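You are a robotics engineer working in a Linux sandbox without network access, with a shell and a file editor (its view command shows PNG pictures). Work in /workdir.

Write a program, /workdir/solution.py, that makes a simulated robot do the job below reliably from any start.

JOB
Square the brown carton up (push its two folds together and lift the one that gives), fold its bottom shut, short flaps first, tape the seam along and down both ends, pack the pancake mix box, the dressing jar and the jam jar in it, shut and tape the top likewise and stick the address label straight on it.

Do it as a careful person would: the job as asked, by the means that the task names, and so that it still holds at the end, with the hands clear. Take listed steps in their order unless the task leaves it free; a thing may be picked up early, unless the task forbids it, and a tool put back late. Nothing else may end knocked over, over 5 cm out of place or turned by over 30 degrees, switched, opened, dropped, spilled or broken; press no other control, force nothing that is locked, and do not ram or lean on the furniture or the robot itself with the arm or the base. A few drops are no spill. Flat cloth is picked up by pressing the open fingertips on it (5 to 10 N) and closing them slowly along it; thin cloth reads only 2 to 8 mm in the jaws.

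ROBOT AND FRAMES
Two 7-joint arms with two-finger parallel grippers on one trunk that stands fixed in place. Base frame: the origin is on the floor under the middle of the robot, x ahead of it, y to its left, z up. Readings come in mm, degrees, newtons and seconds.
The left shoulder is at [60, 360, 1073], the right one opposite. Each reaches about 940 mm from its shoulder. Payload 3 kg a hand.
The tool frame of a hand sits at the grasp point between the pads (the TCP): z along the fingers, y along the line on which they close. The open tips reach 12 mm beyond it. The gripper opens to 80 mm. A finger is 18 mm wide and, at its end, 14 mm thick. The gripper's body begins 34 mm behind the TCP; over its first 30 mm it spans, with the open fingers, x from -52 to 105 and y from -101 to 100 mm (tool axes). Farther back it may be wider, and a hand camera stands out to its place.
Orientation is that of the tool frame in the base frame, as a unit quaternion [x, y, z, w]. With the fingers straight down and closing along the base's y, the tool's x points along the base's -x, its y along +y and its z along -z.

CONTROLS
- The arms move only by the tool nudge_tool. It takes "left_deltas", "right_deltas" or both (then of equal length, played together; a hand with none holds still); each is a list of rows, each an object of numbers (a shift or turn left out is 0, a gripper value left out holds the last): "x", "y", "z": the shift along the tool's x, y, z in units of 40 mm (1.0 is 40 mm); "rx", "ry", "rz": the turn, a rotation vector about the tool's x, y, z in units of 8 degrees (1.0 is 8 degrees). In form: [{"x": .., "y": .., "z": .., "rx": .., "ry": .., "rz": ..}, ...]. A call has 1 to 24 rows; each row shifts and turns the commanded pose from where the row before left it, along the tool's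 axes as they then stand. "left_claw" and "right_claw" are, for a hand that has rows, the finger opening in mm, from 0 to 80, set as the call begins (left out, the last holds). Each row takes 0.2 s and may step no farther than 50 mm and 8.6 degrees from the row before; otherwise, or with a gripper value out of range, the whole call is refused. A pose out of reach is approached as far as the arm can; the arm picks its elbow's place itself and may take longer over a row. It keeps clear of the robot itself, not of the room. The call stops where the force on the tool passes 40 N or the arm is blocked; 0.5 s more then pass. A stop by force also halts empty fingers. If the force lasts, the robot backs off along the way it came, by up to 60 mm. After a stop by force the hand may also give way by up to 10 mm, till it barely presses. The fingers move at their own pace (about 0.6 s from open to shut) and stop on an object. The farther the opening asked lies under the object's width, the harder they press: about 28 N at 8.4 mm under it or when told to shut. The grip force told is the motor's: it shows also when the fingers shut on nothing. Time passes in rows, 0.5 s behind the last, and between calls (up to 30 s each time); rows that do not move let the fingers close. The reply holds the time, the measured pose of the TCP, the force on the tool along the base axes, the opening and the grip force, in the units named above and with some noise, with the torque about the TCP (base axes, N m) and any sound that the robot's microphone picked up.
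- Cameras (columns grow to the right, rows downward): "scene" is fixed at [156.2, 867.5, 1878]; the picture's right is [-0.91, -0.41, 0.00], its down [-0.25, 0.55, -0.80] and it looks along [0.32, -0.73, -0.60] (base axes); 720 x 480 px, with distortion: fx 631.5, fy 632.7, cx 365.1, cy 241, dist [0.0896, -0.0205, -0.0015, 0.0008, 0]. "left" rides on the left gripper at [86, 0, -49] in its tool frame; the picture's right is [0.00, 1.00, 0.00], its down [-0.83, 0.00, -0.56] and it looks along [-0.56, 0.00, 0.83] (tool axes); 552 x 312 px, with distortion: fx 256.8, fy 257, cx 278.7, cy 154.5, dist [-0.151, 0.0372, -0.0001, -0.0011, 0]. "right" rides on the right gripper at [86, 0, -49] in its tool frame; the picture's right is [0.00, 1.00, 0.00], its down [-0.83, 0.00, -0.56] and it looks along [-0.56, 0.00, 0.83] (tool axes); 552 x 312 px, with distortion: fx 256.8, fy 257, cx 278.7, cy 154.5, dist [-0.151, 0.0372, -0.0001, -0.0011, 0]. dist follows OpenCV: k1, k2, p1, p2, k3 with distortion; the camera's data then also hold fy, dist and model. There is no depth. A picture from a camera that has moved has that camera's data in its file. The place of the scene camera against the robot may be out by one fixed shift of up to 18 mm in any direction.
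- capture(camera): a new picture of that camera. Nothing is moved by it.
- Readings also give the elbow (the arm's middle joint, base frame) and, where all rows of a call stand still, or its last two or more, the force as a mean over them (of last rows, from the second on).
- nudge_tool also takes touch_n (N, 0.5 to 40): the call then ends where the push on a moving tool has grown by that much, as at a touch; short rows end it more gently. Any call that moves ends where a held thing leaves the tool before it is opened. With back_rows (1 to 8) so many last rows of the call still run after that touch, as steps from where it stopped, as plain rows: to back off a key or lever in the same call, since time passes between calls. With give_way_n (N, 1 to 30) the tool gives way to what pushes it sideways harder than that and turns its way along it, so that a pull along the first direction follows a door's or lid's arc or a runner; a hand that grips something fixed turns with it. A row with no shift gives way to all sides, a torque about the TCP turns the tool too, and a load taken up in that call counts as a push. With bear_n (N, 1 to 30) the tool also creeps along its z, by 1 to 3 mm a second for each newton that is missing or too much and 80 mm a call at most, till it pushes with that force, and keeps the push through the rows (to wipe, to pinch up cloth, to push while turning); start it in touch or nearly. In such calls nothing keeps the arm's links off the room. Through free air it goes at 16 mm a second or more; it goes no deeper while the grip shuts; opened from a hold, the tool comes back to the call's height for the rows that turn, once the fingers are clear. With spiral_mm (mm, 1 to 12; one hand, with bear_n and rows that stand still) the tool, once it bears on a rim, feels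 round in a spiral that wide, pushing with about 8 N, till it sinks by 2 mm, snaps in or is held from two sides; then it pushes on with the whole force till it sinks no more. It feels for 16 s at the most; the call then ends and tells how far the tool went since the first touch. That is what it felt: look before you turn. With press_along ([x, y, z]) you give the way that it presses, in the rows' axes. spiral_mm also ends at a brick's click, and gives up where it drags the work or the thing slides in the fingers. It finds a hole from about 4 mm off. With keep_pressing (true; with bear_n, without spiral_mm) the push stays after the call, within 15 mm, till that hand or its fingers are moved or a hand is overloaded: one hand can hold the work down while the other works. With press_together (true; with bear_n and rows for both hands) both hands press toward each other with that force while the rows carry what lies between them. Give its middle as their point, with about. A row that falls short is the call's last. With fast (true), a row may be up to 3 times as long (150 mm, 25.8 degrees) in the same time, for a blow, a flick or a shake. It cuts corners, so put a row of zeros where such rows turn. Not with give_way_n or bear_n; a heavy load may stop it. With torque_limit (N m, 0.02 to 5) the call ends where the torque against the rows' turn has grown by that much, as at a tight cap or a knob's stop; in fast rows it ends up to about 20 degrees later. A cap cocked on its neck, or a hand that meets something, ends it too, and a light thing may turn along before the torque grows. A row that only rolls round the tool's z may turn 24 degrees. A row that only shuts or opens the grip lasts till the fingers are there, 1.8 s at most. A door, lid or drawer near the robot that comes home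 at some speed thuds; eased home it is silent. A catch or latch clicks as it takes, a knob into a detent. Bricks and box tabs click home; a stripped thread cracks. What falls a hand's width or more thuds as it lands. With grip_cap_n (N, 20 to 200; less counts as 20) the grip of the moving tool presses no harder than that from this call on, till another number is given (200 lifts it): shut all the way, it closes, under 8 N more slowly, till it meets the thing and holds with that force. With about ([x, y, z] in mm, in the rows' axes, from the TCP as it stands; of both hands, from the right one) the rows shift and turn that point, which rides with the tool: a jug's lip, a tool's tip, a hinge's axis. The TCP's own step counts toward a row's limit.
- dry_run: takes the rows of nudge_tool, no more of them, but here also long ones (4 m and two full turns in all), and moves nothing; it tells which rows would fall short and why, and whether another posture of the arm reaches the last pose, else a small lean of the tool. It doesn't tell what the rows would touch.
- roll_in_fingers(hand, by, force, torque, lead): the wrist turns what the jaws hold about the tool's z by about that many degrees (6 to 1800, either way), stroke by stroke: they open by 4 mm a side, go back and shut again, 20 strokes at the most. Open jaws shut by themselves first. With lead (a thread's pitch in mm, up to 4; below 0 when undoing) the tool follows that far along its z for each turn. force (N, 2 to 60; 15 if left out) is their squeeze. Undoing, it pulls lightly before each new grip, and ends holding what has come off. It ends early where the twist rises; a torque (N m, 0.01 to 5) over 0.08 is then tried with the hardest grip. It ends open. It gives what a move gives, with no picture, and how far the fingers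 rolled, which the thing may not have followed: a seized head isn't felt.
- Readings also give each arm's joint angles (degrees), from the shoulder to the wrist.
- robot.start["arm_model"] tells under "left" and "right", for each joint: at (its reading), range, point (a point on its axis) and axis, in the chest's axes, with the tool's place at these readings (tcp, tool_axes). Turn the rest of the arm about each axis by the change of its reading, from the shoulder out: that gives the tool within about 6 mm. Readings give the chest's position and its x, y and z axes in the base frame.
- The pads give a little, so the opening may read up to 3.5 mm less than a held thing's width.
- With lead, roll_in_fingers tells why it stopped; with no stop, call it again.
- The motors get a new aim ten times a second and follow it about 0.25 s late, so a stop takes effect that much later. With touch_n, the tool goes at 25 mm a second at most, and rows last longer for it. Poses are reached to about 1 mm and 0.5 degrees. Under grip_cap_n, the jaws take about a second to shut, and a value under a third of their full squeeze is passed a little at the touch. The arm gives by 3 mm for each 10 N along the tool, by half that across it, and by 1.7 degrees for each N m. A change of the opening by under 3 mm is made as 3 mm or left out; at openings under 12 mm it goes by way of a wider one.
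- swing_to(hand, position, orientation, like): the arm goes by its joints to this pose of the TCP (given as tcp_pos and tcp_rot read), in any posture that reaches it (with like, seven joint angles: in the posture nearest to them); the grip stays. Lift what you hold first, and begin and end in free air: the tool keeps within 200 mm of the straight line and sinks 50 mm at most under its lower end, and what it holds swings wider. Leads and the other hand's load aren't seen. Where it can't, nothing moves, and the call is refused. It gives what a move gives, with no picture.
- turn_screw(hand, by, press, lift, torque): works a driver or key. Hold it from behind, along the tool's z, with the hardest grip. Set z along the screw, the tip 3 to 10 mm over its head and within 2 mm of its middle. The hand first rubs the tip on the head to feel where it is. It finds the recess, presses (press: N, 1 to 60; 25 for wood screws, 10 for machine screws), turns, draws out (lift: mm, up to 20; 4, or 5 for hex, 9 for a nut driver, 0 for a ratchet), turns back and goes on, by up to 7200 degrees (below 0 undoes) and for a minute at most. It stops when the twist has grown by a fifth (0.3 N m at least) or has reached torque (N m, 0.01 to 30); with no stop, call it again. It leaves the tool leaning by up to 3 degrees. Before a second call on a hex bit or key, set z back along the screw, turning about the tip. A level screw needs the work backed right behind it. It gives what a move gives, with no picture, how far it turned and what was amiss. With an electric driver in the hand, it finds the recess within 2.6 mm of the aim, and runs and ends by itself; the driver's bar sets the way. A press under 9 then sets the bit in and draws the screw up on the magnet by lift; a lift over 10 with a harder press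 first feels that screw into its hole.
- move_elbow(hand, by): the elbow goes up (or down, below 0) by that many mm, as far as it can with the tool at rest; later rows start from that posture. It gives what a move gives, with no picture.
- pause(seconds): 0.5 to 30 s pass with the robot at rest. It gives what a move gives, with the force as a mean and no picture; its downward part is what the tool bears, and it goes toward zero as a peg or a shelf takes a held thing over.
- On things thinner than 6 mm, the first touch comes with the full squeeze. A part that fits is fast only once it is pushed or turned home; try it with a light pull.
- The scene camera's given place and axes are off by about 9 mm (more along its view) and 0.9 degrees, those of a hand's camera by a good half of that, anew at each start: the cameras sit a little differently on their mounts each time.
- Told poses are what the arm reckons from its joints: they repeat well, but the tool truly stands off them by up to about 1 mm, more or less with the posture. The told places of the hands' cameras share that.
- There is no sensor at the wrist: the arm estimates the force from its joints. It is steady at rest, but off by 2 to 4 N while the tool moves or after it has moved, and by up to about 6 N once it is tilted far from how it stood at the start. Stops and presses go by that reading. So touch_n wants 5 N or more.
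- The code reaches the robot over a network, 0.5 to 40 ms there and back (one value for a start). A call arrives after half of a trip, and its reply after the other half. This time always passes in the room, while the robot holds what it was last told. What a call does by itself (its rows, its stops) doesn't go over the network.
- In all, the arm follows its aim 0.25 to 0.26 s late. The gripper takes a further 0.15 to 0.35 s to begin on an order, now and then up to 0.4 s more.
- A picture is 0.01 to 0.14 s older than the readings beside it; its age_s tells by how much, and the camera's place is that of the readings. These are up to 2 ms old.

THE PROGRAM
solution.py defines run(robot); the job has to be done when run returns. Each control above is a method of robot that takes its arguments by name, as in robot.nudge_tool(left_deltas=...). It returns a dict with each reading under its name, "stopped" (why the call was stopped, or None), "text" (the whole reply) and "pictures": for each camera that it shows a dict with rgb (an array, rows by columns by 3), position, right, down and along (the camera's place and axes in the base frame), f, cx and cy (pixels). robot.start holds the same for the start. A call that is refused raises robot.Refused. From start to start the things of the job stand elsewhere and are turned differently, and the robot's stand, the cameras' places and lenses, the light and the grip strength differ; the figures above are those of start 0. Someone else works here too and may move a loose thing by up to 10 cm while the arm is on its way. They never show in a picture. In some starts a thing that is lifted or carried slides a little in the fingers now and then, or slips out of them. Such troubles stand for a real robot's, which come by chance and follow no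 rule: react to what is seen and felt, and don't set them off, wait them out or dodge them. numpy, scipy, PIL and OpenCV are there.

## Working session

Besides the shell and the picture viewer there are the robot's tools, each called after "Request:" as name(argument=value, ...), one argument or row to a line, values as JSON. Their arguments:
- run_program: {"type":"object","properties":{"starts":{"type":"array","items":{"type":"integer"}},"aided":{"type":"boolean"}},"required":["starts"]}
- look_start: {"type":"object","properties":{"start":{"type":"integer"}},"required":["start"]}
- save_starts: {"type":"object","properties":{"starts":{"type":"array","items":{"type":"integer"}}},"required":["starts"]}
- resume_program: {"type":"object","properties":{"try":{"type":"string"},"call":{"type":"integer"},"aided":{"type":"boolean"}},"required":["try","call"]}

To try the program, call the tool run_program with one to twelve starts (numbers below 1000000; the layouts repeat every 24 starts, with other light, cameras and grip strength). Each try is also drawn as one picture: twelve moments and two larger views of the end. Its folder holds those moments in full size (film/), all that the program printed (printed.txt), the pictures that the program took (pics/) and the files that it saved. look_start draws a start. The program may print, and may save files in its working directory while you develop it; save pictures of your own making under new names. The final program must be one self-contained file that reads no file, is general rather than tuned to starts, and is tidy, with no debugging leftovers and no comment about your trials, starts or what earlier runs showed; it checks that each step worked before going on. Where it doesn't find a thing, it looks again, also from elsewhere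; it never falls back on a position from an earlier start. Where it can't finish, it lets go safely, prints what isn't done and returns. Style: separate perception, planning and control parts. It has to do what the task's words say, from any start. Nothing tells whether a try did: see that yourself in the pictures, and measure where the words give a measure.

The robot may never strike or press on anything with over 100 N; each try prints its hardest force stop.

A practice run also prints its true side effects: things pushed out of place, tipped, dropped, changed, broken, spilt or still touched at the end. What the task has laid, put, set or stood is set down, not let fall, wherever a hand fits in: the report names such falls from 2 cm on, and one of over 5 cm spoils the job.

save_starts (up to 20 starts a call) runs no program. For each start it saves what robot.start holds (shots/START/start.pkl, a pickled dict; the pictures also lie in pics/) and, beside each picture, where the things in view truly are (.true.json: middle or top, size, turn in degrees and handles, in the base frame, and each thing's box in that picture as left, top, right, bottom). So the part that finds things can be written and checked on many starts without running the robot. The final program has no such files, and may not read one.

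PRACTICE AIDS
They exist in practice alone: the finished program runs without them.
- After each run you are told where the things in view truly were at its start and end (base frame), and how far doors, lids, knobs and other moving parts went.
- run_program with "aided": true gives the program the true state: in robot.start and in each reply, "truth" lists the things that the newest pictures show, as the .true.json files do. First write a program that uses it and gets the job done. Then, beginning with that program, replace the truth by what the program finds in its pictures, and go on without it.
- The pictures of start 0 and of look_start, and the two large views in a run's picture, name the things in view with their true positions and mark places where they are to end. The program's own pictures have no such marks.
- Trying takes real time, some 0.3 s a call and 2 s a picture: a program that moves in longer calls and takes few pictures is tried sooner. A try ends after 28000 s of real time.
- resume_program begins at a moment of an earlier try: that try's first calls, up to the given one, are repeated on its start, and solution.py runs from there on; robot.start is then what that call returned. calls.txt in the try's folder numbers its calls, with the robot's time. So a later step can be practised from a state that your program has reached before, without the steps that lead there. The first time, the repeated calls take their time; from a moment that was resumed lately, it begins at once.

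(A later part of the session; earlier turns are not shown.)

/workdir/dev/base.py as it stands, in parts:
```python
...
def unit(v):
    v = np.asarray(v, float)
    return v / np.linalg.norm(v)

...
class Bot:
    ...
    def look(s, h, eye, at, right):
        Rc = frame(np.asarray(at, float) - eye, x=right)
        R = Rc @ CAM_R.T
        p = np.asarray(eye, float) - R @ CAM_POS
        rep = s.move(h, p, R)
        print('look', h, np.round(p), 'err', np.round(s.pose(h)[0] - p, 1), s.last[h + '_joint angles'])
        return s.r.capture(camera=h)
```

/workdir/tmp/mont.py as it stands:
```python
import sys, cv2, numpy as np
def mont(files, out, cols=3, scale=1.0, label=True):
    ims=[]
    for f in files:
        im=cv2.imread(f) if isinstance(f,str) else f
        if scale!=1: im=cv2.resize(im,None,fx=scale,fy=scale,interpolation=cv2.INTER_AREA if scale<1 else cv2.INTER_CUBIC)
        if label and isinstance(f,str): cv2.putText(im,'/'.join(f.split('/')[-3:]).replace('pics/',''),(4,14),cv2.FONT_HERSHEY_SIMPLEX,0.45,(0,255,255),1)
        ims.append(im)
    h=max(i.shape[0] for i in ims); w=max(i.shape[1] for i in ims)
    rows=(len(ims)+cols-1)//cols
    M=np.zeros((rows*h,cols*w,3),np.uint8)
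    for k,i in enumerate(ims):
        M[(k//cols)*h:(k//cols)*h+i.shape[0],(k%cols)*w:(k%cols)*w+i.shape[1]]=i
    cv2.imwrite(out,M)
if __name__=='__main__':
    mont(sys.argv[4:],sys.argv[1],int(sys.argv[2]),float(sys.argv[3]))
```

Request:
run_program(
  starts=[8],
  aided=true,
)

```text
start 8: the program ran to its end; ended at 15 s after 17 calls; force stops 0; side effects: none; picture: runs/004_start8/film.png
truly, at the start (base frame, mm): brown carton middle [707.0, -255.0, 742.0], turned -90.0 degrees; pancake mix box middle [601.0, -49.0, 761.0], turned 147.0 degrees; brown carton inside top [662.0, -255.0, 818.0], turned -90.0 degrees; dressing jar middle [758.0, -20.0, 772.0], turned -17.0 degrees; jam jar middle [836.0, 36.0, 772.0], turned 50.0 degrees; address label middle [687.0, -615.0, 815.0], turned -90.0 degrees; brown carton back bottom flap middle [618.0, -405.0, 751.0], turned to 0.0 degrees (shut 90.0, open 0.0); brown carton right bottom flap middle [622.0, -435.0, 744.0], turned to -0.0 degrees (shut 90.0, open 0.0); brown carton left bottom flap middle [622.0, -225.0, 748.0], turned to 0.0 degrees (shut 90.0, open 0.0); brown carton left wall middle [707.0, -225.0, 748.0], turned to 2.0 degrees (shut 90.0, open 0.0); brown carton back wall middle [707.0, -405.0, 751.0], turned to 178.0 degrees (shut 90.0, open 0.0); brown carton right wall middle [707.0, -435.0, 744.0], turned to 2.0 degrees (shut 90.0, open 0.0); brown carton front bottom flap middle [618.0, -255.0, 742.0], turned to 0.0 degrees (shut 90.0, open 0.0); label feeder middle [713.0, -615.0, 777.0], turned -90.0 degrees; brown carton left top flap middle [792.0, -225.0, 748.0], turned to 0.0 degrees (shut 90.0, open 0.0); leaflet middle [971.0, -120.0, 885.0], turned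 -90.0 degrees
truly, at the end (base frame, mm): brown carton middle [707.0, -255.0, 742.0], turned -90.0 degrees; pancake mix box middle [601.0, -49.0, 761.0], turned 147.0 degrees; brown carton inside top [662.0, -255.0, 818.0], turned -90.0 degrees; dressing jar middle [758.0, -20.0, 772.0], turned -17.0 degrees; jam jar middle [836.0, 36.0, 772.0], turned 50.0 degrees; address label middle [687.0, -615.0, 815.0], turned -90.0 degrees; label feeder middle [713.0, -615.0, 777.0], turned -90.0 degrees; red tape gun middle [917.0, -606.0, 769.0], turned 90.0 degrees; brown carton right top flap middle [792.0, -435.0, 744.0], turned to -0.0 degrees (shut 90.0, open 0.0); brown carton right wall middle [707.0, -435.0, 744.0], turned to 2.0 degrees (shut 90.0, open 0.0); brown carton back top flap middle [796.0, -405.0, 751.0], turned to 0.0 degrees (shut 90.0, open 0.0); brown carton back wall middle [707.0, -405.0, 751.0], turned to 178.0 degrees (shut 90.0, open 0.0); brown carton right bottom flap middle [622.0, -435.0, 744.0], turned to -0.0 degrees (shut 90.0, open 0.0); brown carton back bottom flap middle [618.0, -405.0, 751.0], turned to 0.0 degrees (shut 90.0, open 0.0); brown carton left bottom flap middle [622.0, -225.0, 748.0], turned to 0.0 degrees (shut 90.0, open 0.0); brown carton left wall middle [707.0, -225.0, 748.0], turned to 2.0 degrees (shut 90.0, open 0.0)
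truly, parts that move: brown carton back bottom flap turns from 90 (shut) to 0 (open) degrees: 0 at the start, 0 to 0 on the way, 0 at the end; brown carton right bottom flap turns from 90 (shut) to 0 (open) degrees: -0 at the start, -0 to -0 on the way, -0 at the end; brown carton left bottom flap turns from 90 (shut) to 0 (open) degrees: 0 at the start, 0 to 0 on the way, 0 at the end; brown carton left wall turns from 90 (shut) to 0 (open) degrees: 2 at the start, 2 to 2 on the way, 2 at the end; brown carton back wall turns from 90 (shut) to 0 (open) degrees: 178 at the start, 178 to 178 on the way, 178 at the end; brown carton right wall turns from 90 (shut) to 0 (open) degrees: 2 at the start, 2 to 2 on the way, 2 at the end; brown carton front bottom flap turns from 90 (shut) to 0 (open) degrees: 0 at the start, 0 to 0 on the way, 0 at the end; brown carton left top flap turns from 90 (shut) to 0 (open) degrees: 0 at the start, 0 to 0 on the way, 0 at the end
0, 818.0], 'size': [198.0, 138.0], 'yaw': -90.0}, {'name': 'dressing jar', 'centre': [758.0, -20.0, 772.0], 'size': [50.0, 50.0, 65.0], 'yaw': -17.0, 'tilt': 0, 'foot_top_z': [740.0, 805.0]}, {'name': 'jam jar', 'centre': [836.0, 36.0, 772.0], 'size': [50.0, 50.0, 65.0], 'yaw': 50.0, 'tilt': 0, 'foot_top_z': [740.0, 805.0]}, {'name': 'address label', 'centre': [687.0, -615.0, 815.0], 'size': [76.0, 114.0, 0.0], 'yaw': -90.0, 'tilt': 0, 'foot_top_z': [814.0, 816.0]}, {'name': 'label feeder', 'centre': [713.0, -615.0, 777.0], 'size': [120.0, 118.0, 75.0], 'yaw': -90.0, 'tilt': 0, 'foot_top_z': [740.0, 815.0]}, {'name': 'red tape gun', 'centre': [917.0, -606.0, 769.0], 'size': [307.0, 125.0, 58.0], 'yaw': 90.0, 'tilt': 0, 'foot_top_z': [740.0, 798.0], 'handles': [[934.0, -700.0, 769.0]]}, {'name': 'brown carton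 right top flap', 'centre': [792.0, -435.0, 744.0], 'handles': [[822.0, -435.0, 744.0]], 'moves': 'turns', 'axis': [0.0, -1.0, 0.03], 'pivot': [754.0, -435.0, 744.0], 'now': -0.0, 'shut_open': [90.0, 0.0]}, {'name': 'brown carton right wall', 'centre': [707.0, -435.0, 744.0], 'moves': 'turns', 'axis': [-1.0, 0.0, 0.0], 'pivot': [707.0, -360.0, 743.0], 'now': 2.0, 'shut_open': [90.0, 0.0]}, {'name': 'brown carton back top flap', 'centre': [796.0, -405.0, 751.0], 'handles': [[826.0, -405.0, 751.0]], 'moves': 'turns', 'axis': [0.0, 1.0, 0.0], 'pivot': [758.0, -405.0, 751.0], 'now': 0.0, 'shut_open': [90.0, 0.0]}, {'name': 'brown carton back wall', 'centre': [707.0, -405.0, 751.0], 'moves': 'turns', 'axis': [-1.0, 0.0, 0.0], 'pivot': [707.0, -510.0, 749.0], 'now': 178.0, 'shut_open': [90.0, 0.0]}, {'name': 'brown carton right bottom flap', 'centre': [622.0, -435.0, 744.0], 'handles': [[592.0, -411.0, 744.0]], 'moves': 'turns', 'axis': [0.0, 1.0, -0.03], 'pivot': [660.0, -435.0, 744.0], 'now': -0.0, 'shut_open': [90.0, 0.0]}, {'name': 'brown carton back bottom flap', 'centre': [618.0, -405.0, 751.0], 'handles': [[588.0, -439.0, 751.0]], 'moves': 'turns', 'axis': [0.0, -1.0, 0.0], 'pivot': [656.0, -405.0, 751.0], 'now': 0.0, 'shut_open': [90.0, 0.0]}, {'name': 'brown carton left bottom flap', 'centre': [622.0, -225.0, 748.0], 'handles': [[592.0, -249.0, 749.0]], 'moves': 'turns', 'axis': [0.0, -1.0, 0.03], 'pivot': [660.0, -225.0, 748.0], 'now': 0.0, 'shut_open': [90.0, 0.0]}, {'name': 'brown carton left wall', 'centre': [707.0, -225.0, 748.0], 'moves': 'turns', 'axis': [-1.0, 0.0, 0.0], 'pivot': [707.0, -300.0, 749.0], 'now': 2.0, 'shut_open': [90.0, 0.0]}]
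```

```bash
cd /workdir; ls -R runs/004_start8; cut -c1-400 runs/004_start8/printed.txt | head -70; cat runs/004_start8/calls.txt | cut -c1-200
```

```text
runs/004_start8:
calls.txt
film
film.png
pics
printed.txt
solution.py

runs/004_start8/film:
00_0s.png
01_0s.png
02_6s.png
03_6s.png
04_6s.png
05_6s.png
06_11s.png
07_11s.png
08_11s.png
09_11s.png
10_15s.png
11_15s.png

runs/004_start8/pics:
000_left.json
000_left.png
000_right.json
000_right.png
000_scene.json
000_scene.png
003_right.json
003_right.png
006_right.json
006_right.png
008_right.json
008_right.png
010_right.json
010_right.png
012_right.json
012_right.png
015_right.json
015_right.png
017_right.json
017_right.png
019_right.json
019_right.png
clock: 1.4
left_tcp_pos: [632.4, 13.1, 1004.2]
left_tcp_rot: [0.0, 1.0, 0.0, 0.001]
left_contact_force: [-0.3, 0.0, 0.0]
left_wrist_torque: [-0.07, -0.02, 0.04]
left_width: 80.0
left_grip_force: 0.0
left_joint angles: [26.7, 24.5, 5.3, 94.9, -2.5, 60.7, 32.7]
left_elbow: [240.0, 260.9, 1327.0]
right_tcp_pos: [479.6, -299.8, 1100.3]
right_tcp_rot: [0.002, 1.0, -0.002, 0.0]
right_contact_force: [-0.3, -0.2, -0.1]
right_wrist_torque: [0.15, -0.15, 0.06]
right_width: 80.0
right_grip_force: 0.0
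right_joint angles: [-4.5, -23.4, 11.6, 138.1, 4.9, 64.9, 4.3]
right_elbow: [9.8, -338.9, 1395.0]
right joints allow a turn about the tool's z of: [160.0, -270.0]
chest position: [-0.2, -0.2, 1072.9]
chest axes: [[1.0, 0.0, 0.0], [0.0, 1.0, 0.0001], [0.0, -0.0001, 1.0]]
dict_keys(['stopped', 'text', 'clock', 'left_tcp_pos', 'left_tcp_rot', 'left_contact_force', 'left_wrist_torque', 'left_width', 'left_grip_force', 'left_joint angles', 'left_elbow', 'right_tcp_pos', 'right_tcp_rot', 'right_contact_force', 'right_wrist_torque', 'right_width', 'right_grip_force', 'right_joint angles', 'right_elbow', "right joints allow a turn about the tool's z of", 'chest position'
look right [ 789. -120. 1028.] err [-0.3  0.8  1.2] [7.9, 30.2, 13.2, 91.8, -27.0, 33.9, 37.1]
taken dict_keys(['stopped', 'text', 'taken', 'truth', 'pictures']) [{'name': 'brown carton', 'centre': [707.0, -255.0, 742.0], 'size': [210.0, 101.0, 4.0], 'yaw': -90.0, 'tilt': 0, 'foot_top_z': [740.0, 743.0]}, {'name': 'pancake mix box', 'centre': [601.0, -49.0, 761.0], 'size': [105.0, 54.0, 42.0], 'yaw': 147.0, 'tilt': 0, 'foot_top_z': [740.0, 782.0]}, {'name': 'brown carton inside', 'top': [66
look right [ 899. -220. 1029.] err [ 0.1 -0.1 -0.9] [-1.9, 48.5, 19.1, 63.5, -26.8, 42.8, 22.6]
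look right [ 899.  -20. 1029.] err [  0.2 -89.2  -0.6] [10.3, 57.6, 16.4, 46.2, -27.8, 51.0, 28.5]
look right [865. -20. 954.] err [ 34.2 -89.   75.9] [10.3, 57.6, 16.5, 46.1, -27.8, 51.0, 28.4]
look right [ 865. -220.  954.] err [-0.4  1.1  0.3] [-1.3, 52.2, 19.2, 62.3, -21.3, 54.3, 19.7]
look right [ 669. -330.  979.] err [ 0.3 -0.9  0.8] [-18.4, 27.4, 25.0, 94.6, -10.1, 77.1, 9.4]
look right [ 612. -615.  942.] err [ 0.5 -0.9 -0.2] [-43.5, 17.4, 18.6, 118.7, -3.9, 38.5, -23.1]
look right [ 854. -600.  935.] err [-55.5  -2.9   2.4] [-21.5, 69.3, 13.9, 26.8, -14.8, 91.5, -14.9]
[{'name': 'brown carton', 'centre': [707.0, -255.0, 742.0], 'size': [210.0, 101.0, 4.0], 'yaw': -90.0, 'tilt': 0, 'foot_top_z': [740.0, 743.0]}, {'name': 'pancake mix box', 'centre': [601.0, -49.0, 761.0], 'size': [105.0, 54.0, 42.0], 'yaw': 147.0, 'tilt': 0, 'foot_top_z': [740.0, 782.0]}, {'name': 'brown carton inside', 'top': [662.0, -255.0, 818.0], 'size': [198.0, 138.0], 'yaw': -90.0}, {'name'
1 1.4 s nudge_tool
2 3.7 s nudge_tool
3 3.7 s capture
4 5.7 s nudge_tool
5 5.7 s capture
6 7.0 s nudge_tool
7 7.0 s capture
8 7.7 s nudge_tool
9 7.7 s capture
10 9.1 s nudge_tool
11 9.1 s capture
12 10.8 s nudge_tool
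13 10.8 s capture
14 12.7 s nudge_tool
15 12.7 s capture
16 14.8 s nudge_tool
17 14.8 s capture
```

```bash
cd /workdir; python3 tmp/mont.py tmp/m1.png 2 1.7 runs/004_start8/pics/{003,006,008,012}_right.png; python3 tmp/mont.py tmp/m2.png 2 1.7 runs/004_start8/pics/{015,017,019}_right.png
```

```text
(no output)
```

View /workdir/tmp/m1.png

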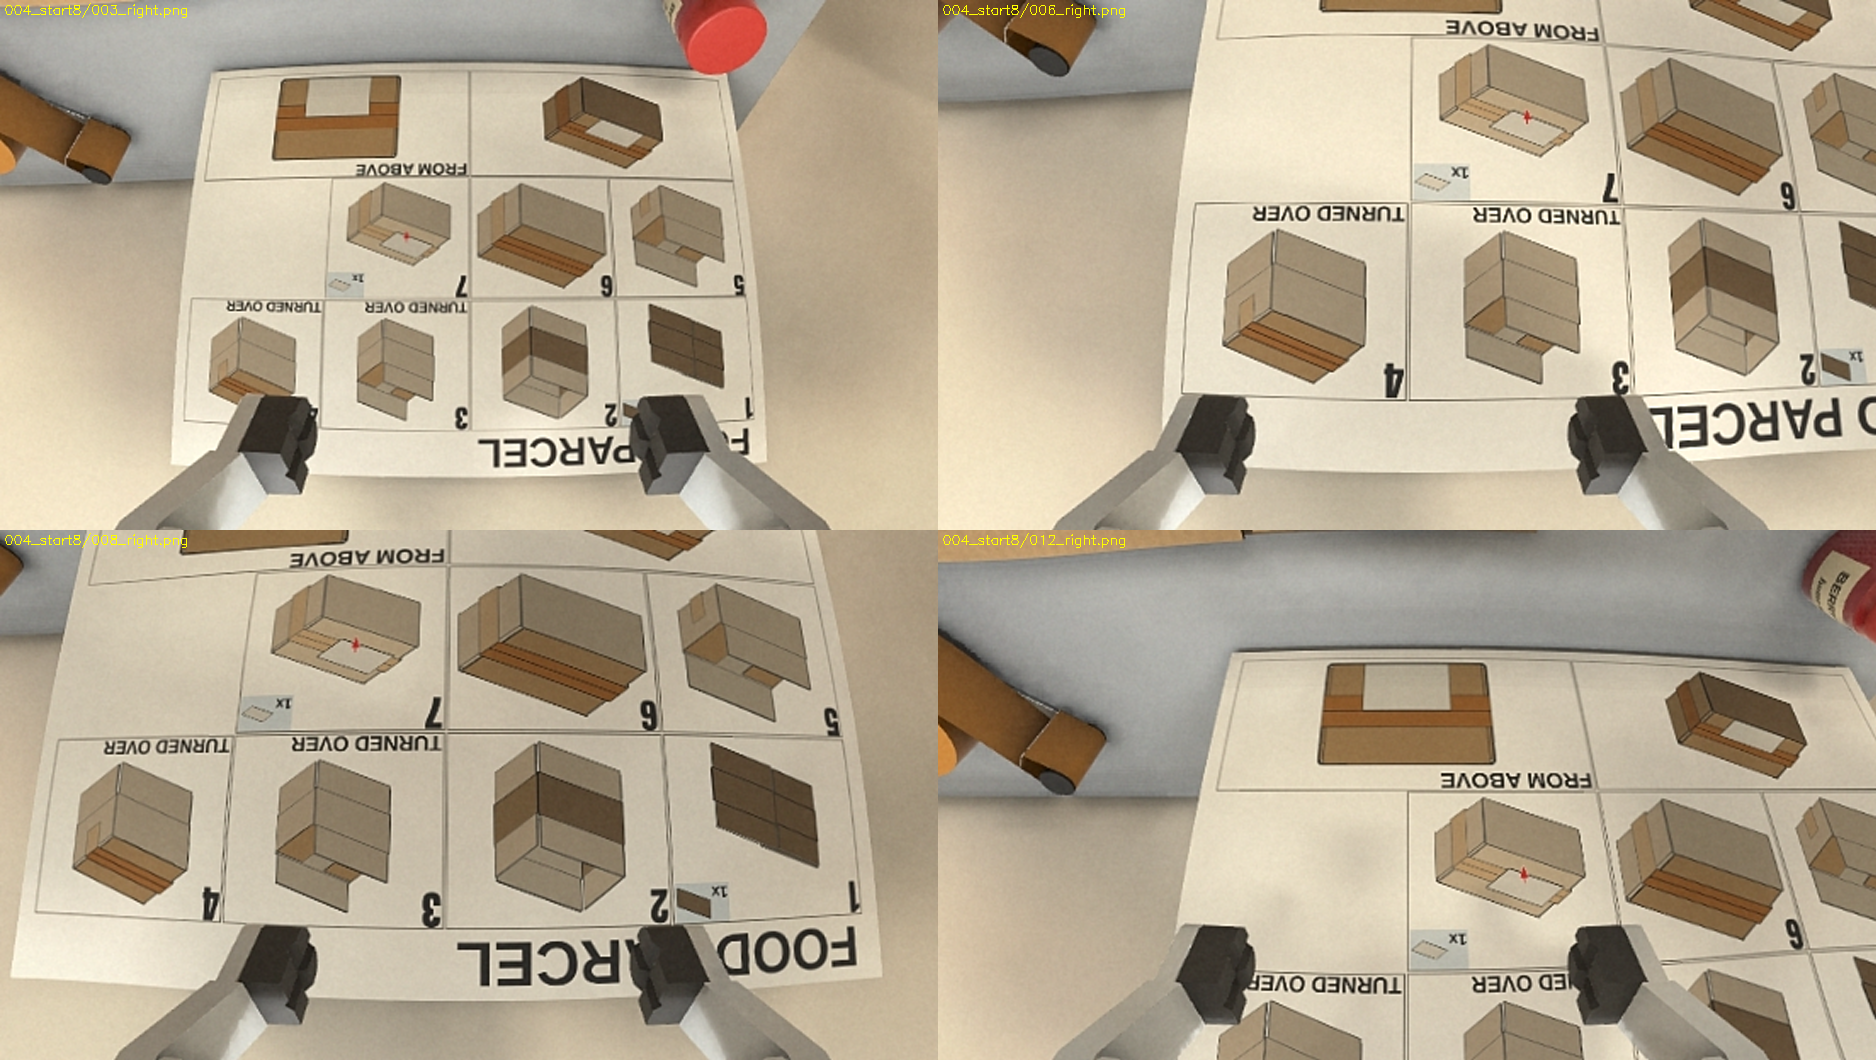

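View /workdir/tmp/m2.png

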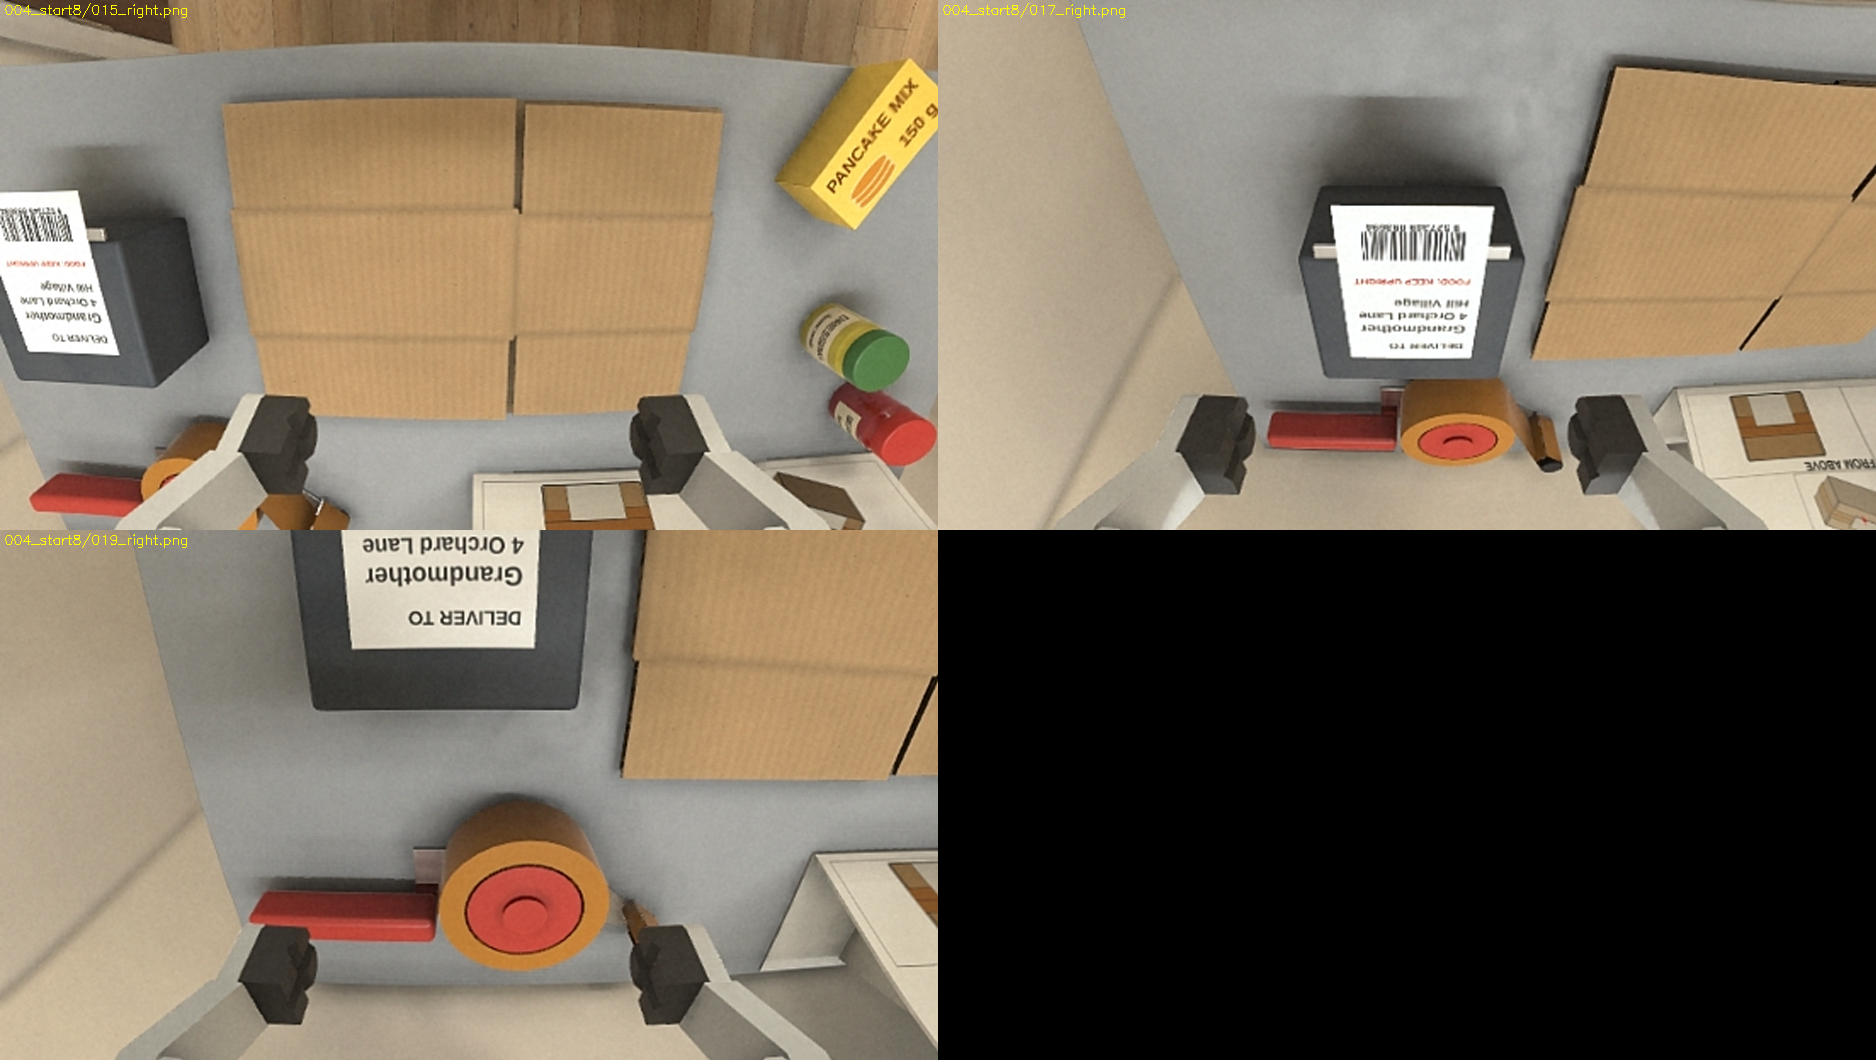

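```bash
cd /workdir; python3 - <<'E'
import cv2,numpy as np
a=cv2.imread('runs/004_start8/pics/012_right.png')[::-1,::-1][100:250,0:400]
b=cv2.imread('runs/004_start8/pics/008_right.png')[::-1,::-1][60:312,0:552]
a=cv2.resize(a,None,fx=4,fy=4,interpolation=cv2.INTER_CUBIC)
b=cv2.resize(b,None,fx=1600/552,fy=1600/552,interpolation=cv2.INTER_CUBIC)
cv2.imwrite('tmp/m1.png',np.vstack([b,a]))
E
```

```text
(no output)
```

View /workdir/tmp/m1.png

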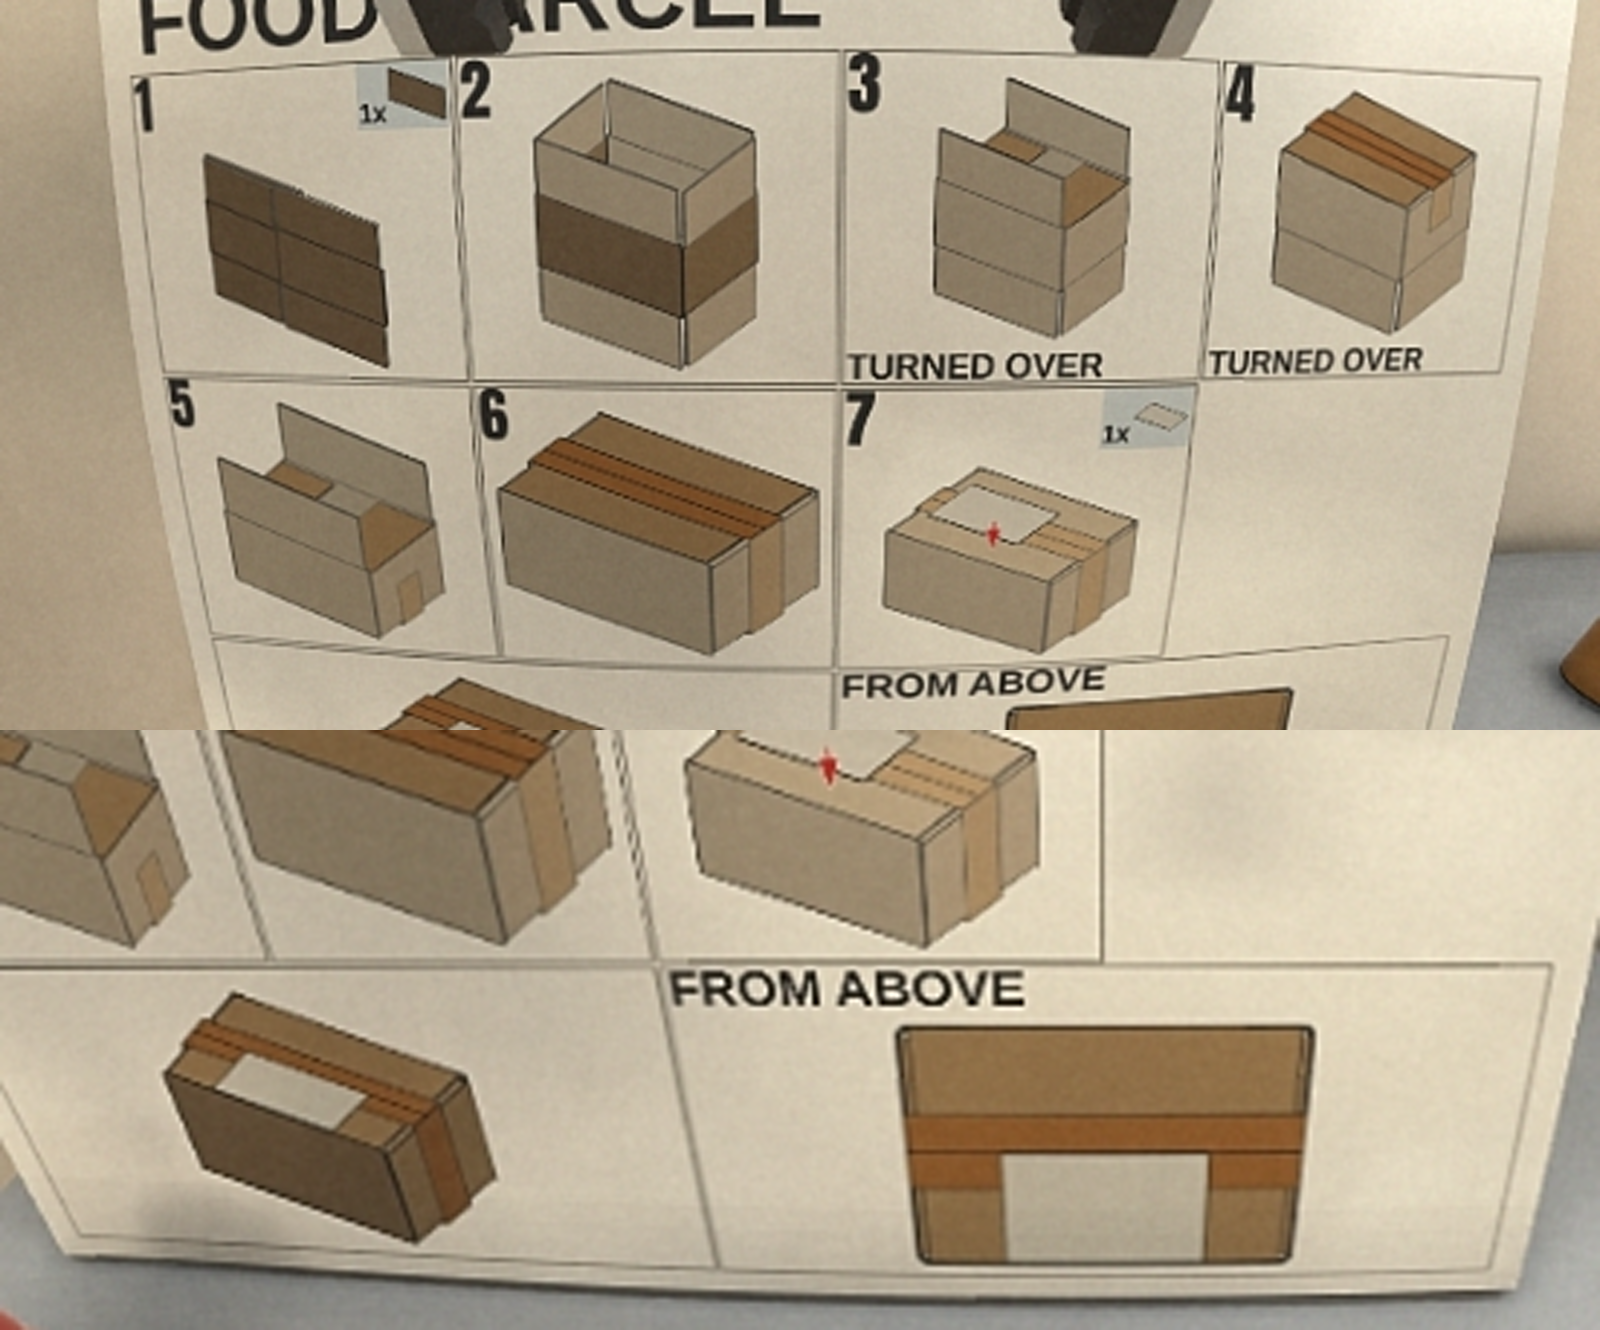

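View /workdir/runs/004_start8/film.png

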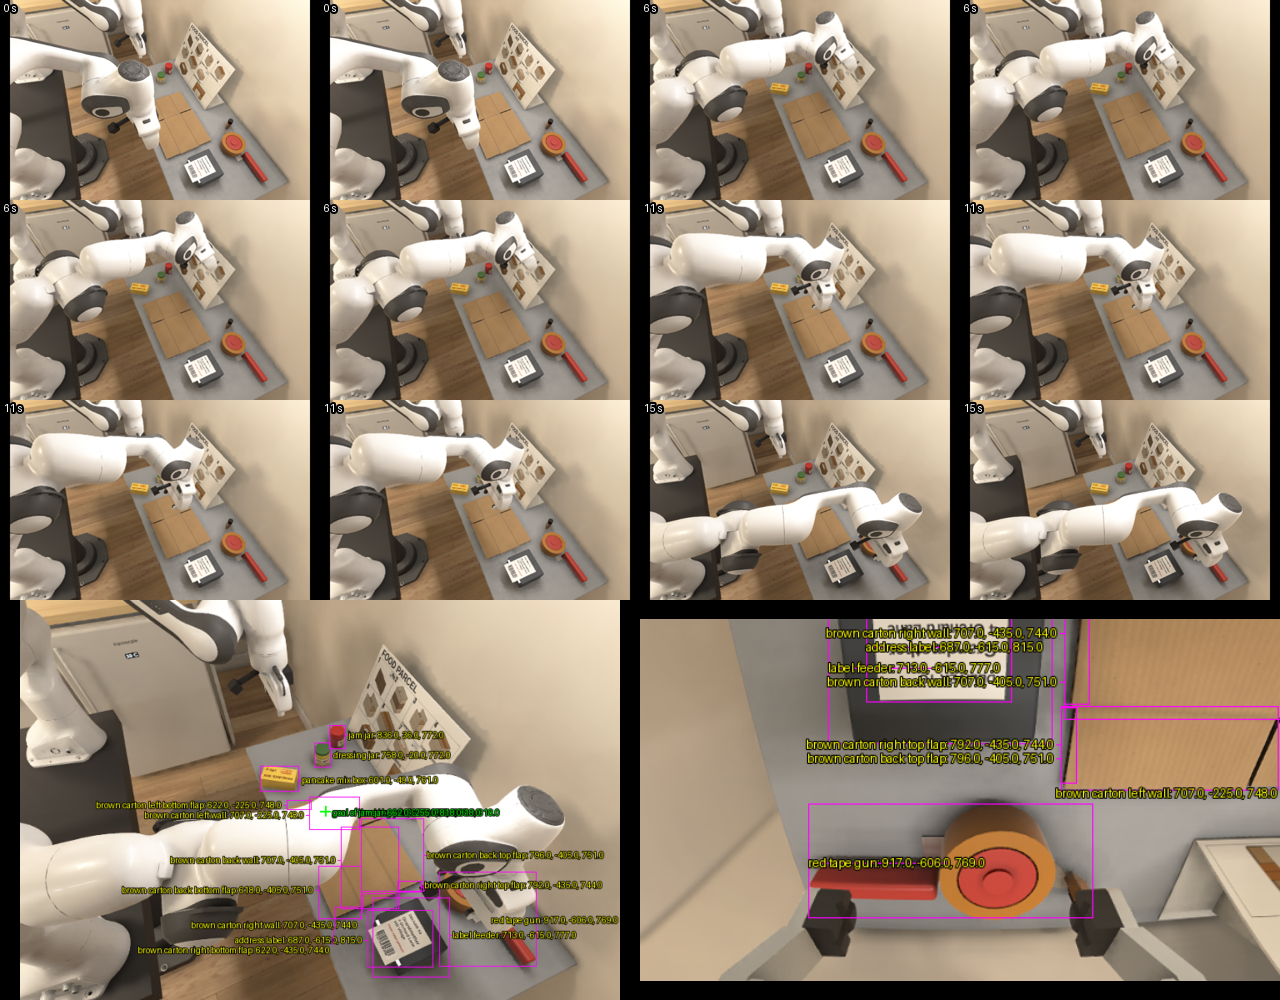

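```bash
cd /workdir; cat dev/base.py > solution.py; cat >> solution.py <<'E'

import json
def run(robot):
    b = Bot(robot)
    T = {t['name']: t for t in robot.start['truth']}
    lab = np.array(T['address label']['centre'])
    d = unit((lab - [60, -360, 0]) * [1, 1, 0]); side = np.array([-d[1], d[0], 0])
    eye = np.array([60, -360, 1130]) + d * 560
    r = b.look('right', eye, eye + d * 300 - [0, 0, 390], side)
    json.dump(r['truth'], open('truth.json', 'w'))
E
```

```text
(no output)
```

Request:
run_program(
  starts=[0,1,2,3,4,5,6,10,12,13,15,16],
  aided=true,
)

```text
start 0: the program ran to its end; ended at 2 s after 2 calls; force stops 0; side effects: none; picture: runs/005_start0/film.png
truly, at the start (base frame, mm): brown carton middle [740.0, -252.0, 742.0], turned -101.0 degrees; pancake mix box middle [627.0, -73.0, 761.0], turned -150.0 degrees; brown carton inside top [696.0, -243.0, 818.0], turned -101.0 degrees; dressing jar middle [825.0, -71.0, 772.0], turned 68.0 degrees; jam jar middle [775.0, 23.0, 772.0], turned -4.0 degrees; address label middle [674.0, -591.0, 815.0], turned -107.0 degrees; brown carton back bottom flap middle [623.0, -382.0, 751.0], turned to 0.0 degrees (shut 90.0, open 0.0); brown carton front bottom flap middle [653.0, -235.0, 742.0], turned to 0.0 degrees (shut 90.0, open 0.0); brown carton back wall middle [710.0, -399.0, 751.0], turned to 178.0 degrees (shut 90.0, open 0.0); brown carton left bottom flap middle [663.0, -206.0, 748.0], turned to 0.0 degrees (shut 90.0, open 0.0)
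truly, at the end (base frame, mm): brown carton middle [740.0, -252.0, 742.0], turned -101.0 degrees; pancake mix box middle [627.0, -73.0, 761.0], turned -150.0 degrees; brown carton inside top [696.0, -243.0, 818.0], turned -101.0 degrees; dressing jar middle [825.0, -71.0, 772.0], turned 68.0 degrees; jam jar middle [775.0, 23.0, 772.0], turned -4.0 degrees; address label middle [674.0, -591.0, 815.0], turned -107.0 degrees; label feeder middle [699.0, -598.0, 777.0], turned -107.0 degrees; brown carton right wall middle [704.0, -429.0, 744.0], turned to 2.0 degrees (shut 90.0, open 0.0); red tape gun middle [887.0, -614.0, 769.0], turned 82.0 degrees; brown carton back wall middle [710.0, -399.0, 751.0], turned to 178.0 degrees (shut 90.0, open 0.0); brown carton back bottom flap middle [623.0, -382.0, 751.0], turned to 0.0 degrees (shut 90.0, open 0.0); brown carton back top flap middle [797.0, -417.0, 751.0], turned to 0.0 degrees (shut 90.0, open 0.0)
truly, parts that move: brown carton back bottom flap turns from 90 (shut) to 0 (open) degrees: 0 at the start, 0 to 0 on the way, 0 at the end; brown carton front bottom flap turns from 90 (shut) to 0 (open) degrees: 0 at the start, 0 to 0 on the way, 0 at the end; brown carton back wall turns from 90 (shut) to 0 (open) degrees: 178 at the start, 178 to 178 on the way, 178 at the end; brown carton left bottom flap turns from 90 (shut) to 0 (open) degrees: 0 at the start, 0 to 0 on the way, 0 at the end; brown carton back top flap turns from 90 (shut) to 0 (open) degrees: 0 at the start, 0 to 0 on the way, 0 at the end; brown carton right wall turns from 90 (shut) to 0 (open) degrees: 2 at the start, 2 to 2 on the way, 2 at the end
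look right [ 667. -588. 1086.] err [-0.5  0.3  0.1] [-12.0, 15.4, -9.8, 96.9, 3.0, 64.8, -1.9]

start 1: the program ran to its end; ended at 3 s after 2 calls; force stops 0; side effects: none; picture: runs/005_start1/film.png
truly, at the start (base frame, mm): brown carton middle [647.0, -283.0, 742.0], turned -81.0 degrees; pancake mix box middle [620.0, -51.0, 761.0], turned -74.0 degrees; brown carton inside top [603.0, -290.0, 818.0], turned -81.0 degrees; dressing jar middle [750.0, -15.0, 772.0], turned -46.0 degrees; jam jar middle [732.0, -99.0, 772.0], turned -108.0 degrees; address label middle [657.0, -616.0, 815.0], turned -76.0 degrees; brown carton front bottom flap middle [559.0, -297.0, 742.0], turned to 0.0 degrees (shut 90.0, open 0.0); brown carton left bottom flap middle [558.0, -267.0, 748.0], turned to 0.0 degrees (shut 90.0, open 0.0); brown carton back bottom flap middle [582.0, -445.0, 751.0], turned to 0.0 degrees (shut 90.0, open 0.0); brown carton right bottom flap middle [591.0, -474.0, 744.0], turned to -0.0 degrees (shut 90.0, open 0.0); brown carton left wall middle [642.0, -253.0, 748.0], turned to 2.0 degrees (shut 90.0, open 0.0); brown carton back wall middle [670.0, -431.0, 751.0], turned to 178.0 degrees (shut 90.0, open 0.0)
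truly, at the end (base frame, mm): brown carton middle [647.0, -283.0, 742.0], turned -81.0 degrees; pancake mix box middle [620.0, -51.0, 761.0], turned -74.0 degrees; brown carton inside top [603.0, -290.0, 818.0], turned -81.0 degrees; dressing jar middle [750.0, -15.0, 772.0], turned -46.0 degrees; jam jar middle [732.0, -99.0, 772.0], turned -108.0 degrees; address label middle [657.0, -616.0, 815.0], turned -76.0 degrees; label feeder middle [682.0, -609.0, 777.0], turned -76.0 degrees; brown carton back wall middle [670.0, -431.0, 751.0], turned to 178.0 degrees (shut 90.0, open 0.0); brown carton back bottom flap middle [582.0, -445.0, 751.0], turned to 0.0 degrees (shut 90.0, open 0.0); brown carton back top flap middle [758.0, -417.0, 751.0], turned to 0.0 degrees (shut 90.0, open 0.0); red tape gun middle [894.0, -526.0, 769.0], turned 65.0 degrees; brown carton left bottom flap middle [558.0, -267.0, 748.0], turned to 0.0 degrees (shut 90.0, open 0.0); brown carton left wall middle [642.0, -253.0, 748.0], turned to 2.0 degrees (shut 90.0, open 0.0); brown carton front bottom flap middle [559.0, -297.0, 742.0], turned to 0.0 degrees (shut 90.0, open 0.0)
truly, parts that move: brown carton front bottom flap turns from 90 (shut) to 0 (open) degrees: 0 at the start, 0 to 0 on the way, 0 at the end; brown carton left bottom flap turns from 90 (shut) to 0 (open) degrees: 0 at the start, 0 to 0 on the way, 0 at the end; brown carton back bottom flap turns from 90 (shut) to 0 (open) degrees: 0 at the start, 0 to 0 on the way, 0 at the end; brown carton right bottom flap turns from 90 (shut) to 0 (open) degrees: -0 at the start, -0 to -0 on the way, -0 at the end; brown carton left wall turns from 90 (shut) to 0 (open) degrees: 2 at the start, 2 to 2 on the way, 2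 at the end; brown carton back wall turns from 90 (shut) to 0 (open) degrees: 178 at the start, 178 to 178 on the way, 178 at the end; brown carton back top flap turns from 90 (shut) to 0 (open) degrees: 0 at the start, 0 to 0 on the way, 0 at the end
look right [ 656. -616. 1086.] err [-0.   0.1  0.5] [-15.9, 15.2, -8.2, 97.1, 2.3, 64.5, -1.6]

start 2: the program ran to its end; ended at 3 s after 2 calls; force stops 0; side effects: none; picture: runs/005_start2/film.png
truly, at the start (base frame, mm): brown carton middle [660.0, -272.0, 742.0], turned -73.0 degrees; pancake mix box middle [751.0, 20.0, 761.0], turned -179.0 degrees; brown carton inside top [618.0, -285.0, 818.0], turned -73.0 degrees; dressing jar middle [776.0, -77.0, 772.0], turned 52.0 degrees; jam jar middle [620.0, -77.0, 772.0], turned -162.0 degrees; address label middle [688.0, -606.0, 815.0], turned -81.0 degrees; brown carton left bottom flap middle [570.0, -268.0, 748.0], turned to 0.0 degrees (shut 90.0, open 0.0); brown carton front bottom flap middle [575.0, -297.0, 742.0], turned to 0.0 degrees (shut 90.0, open 0.0); brown carton back bottom flap middle [618.0, -441.0, 751.0], turned to 0.0 degrees (shut 90.0, open 0.0); brown carton right bottom flap middle [631.0, -469.0, 744.0], turned to -0.0 degrees (shut 90.0, open 0.0); brown carton left wall middle [652.0, -243.0, 748.0], turned to 2.0 degrees (shut 90.0, open 0.0); brown carton back wall middle [703.0, -416.0, 751.0], turned to 178.0 degrees (shut 90.0, open 0.0); brown carton left top flap middle [733.0, -219.0, 748.0], turned to 0.0 degrees (shut 90.0, open 0.0); brown carton front top flap middle [745.0, -247.0, 742.0], turned to 0.0 degrees (shut 90.0, open 0.0); brown carton back top flap middle [788.0, -390.0, 751.0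], turned to 0.0 degrees (shut 90.0, open 0.0); label feeder middle [713.0, -602.0, 777.0], turned -81.0 degrees
truly, at the end (base frame, mm): brown carton middle [660.0, -272.0, 742.0], turned -73.0 degrees; pancake mix box middle [751.0, 20.0, 761.0], turned -179.0 degrees; brown carton inside top [618.0, -285.0, 818.0], turned -73.0 degrees; dressing jar middle [776.0, -77.0, 772.0], turned 52.0 degrees; jam jar middle [620.0, -77.0, 772.0], turned -162.0 degrees; address label middle [688.0, -606.0, 815.0], turned -81.0 degrees; label feeder middle [713.0, -602.0, 777.0], turned -81.0 degrees; brown carton right bottom flap middle [631.0, -469.0, 744.0], turned to -0.0 degrees (shut 90.0, open 0.0); brown carton left wall middle [652.0, -243.0, 748.0], turned to 2.0 degrees (shut 90.0, open 0.0); brown carton back bottom flap middle [618.0, -441.0, 751.0], turned to 0.0 degrees (shut 90.0, open 0.0); brown carton left bottom flap middle [570.0, -268.0, 748.0], turned to 0.0 degrees (shut 90.0, open 0.0); brown carton back wall middle [703.0, -416.0, 751.0], turned to 178.0 degrees (shut 90.0, open 0.0); brown carton left top flap middle [733.0, -219.0, 748.0], turned to 0.0 degrees (shut 90.0, open 0.0); brown carton front bottom flap middle [575.0, -297.0, 742.0], turned to 0.0 degrees (shut 90.0, open 0.0); brown carton front top flap middle [745.0, -247.0, 742.0], turned to 0.0 degrees (shut 90.0, open 0.0); brown carton back top flap middle [788.0, -390.0, 751.0], turned to 0.0 degrees (shut 90.0, open 0.0)
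truly, parts that move: brown carton left bottom flap turns from 90 (shut) to 0 (open) degrees: 0 at the start, 0 to 0 on the way, 0 at the end; brown carton front bottom flap turns from 90 (shut) to 0 (open) degrees: 0 at the start, 0 to 0 on the way, 0 at the end; brown carton back bottom flap turns from 90 (shut) to 0 (open) degrees: 0 at the start, 0 to 0 on the way, 0 at the end; brown carton right bottom flap turns from 90 (shut) to 0 (open) degrees: -0 at the start, -0 to -0 on the way, -0 at the end; brown carton left wall turns from 90 (shut) to 0 (open) degrees: 2 at the start, 2 to 2 on the way, 2 at the end; brown carton back wall turns from 90 (shut) to 0 (open) degrees: 178 at the start, 178 to 178 on the way, 178 at the end; brown carton left top flap turns from 90 (shut) to 0 (open) degrees: 0 at the start, 0 to 0 on the way, 0 at the end; brown carton front top flap turns from 90 (shut) to 0 (open) degrees: 0 at the start, 0 to 0 on the way, 0 at the end
look right [ 664. -597. 1086.] err [-0.4  1.4  0.4] [-11.0, 15.2, -11.5, 97.3, 3.3, 64.4, -2.1]

start 3: the program ran to its end; ended at 2 s after 2 calls; force stops 0; side effects: none; picture: runs/005_start3/film.png
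truly, at the start (base frame, mm): pancake mix box middle [639.0, 30.0, 761.0], turned 61.0 degrees; brown carton inside top [621.0, -228.0, 818.0], turned -91.0 degrees; dressing jar middle [672.0, -77.0, 772.0], turned 80.0 degrees; jam jar middle [811.0, -58.0, 772.0], turned 18.0 degrees; address label middle [715.0, -578.0, 815.0], turned -97.0 degrees; brown carton back bottom flap middle [574.0, -377.0, 751.0], turned to 0.0 degrees (shut 90.0, open 0.0); brown carton right bottom flap middle [578.0, -407.0, 744.0], turned to -0.0 degrees (shut 90.0, open 0.0); brown carton right wall middle [663.0, -408.0, 744.0], turned to 2.0 degrees (shut 90.0, open 0.0); brown carton back wall middle [663.0, -378.0, 751.0], turned to 178.0 degrees (shut 90.0, open 0.0); label feeder middle [741.0, -581.0, 777.0], turned -97.0 degrees; brown carton front bottom flap middle [576.0, -227.0, 742.0], turned to 0.0 degrees (shut 90.0, open 0.0); brown carton right top flap middle [748.0, -409.0, 744.0], turned to -0.0 degrees (shut 90.0, open 0.0); brown carton back top flap middle [752.0, -379.0, 751.0], turned to 0.0 degrees (shut 90.0, open 0.0); brown carton left bottom flap middle [581.0, -197.0, 748.0], turned to 0.0 degrees (shut 90.0, open 0.0)
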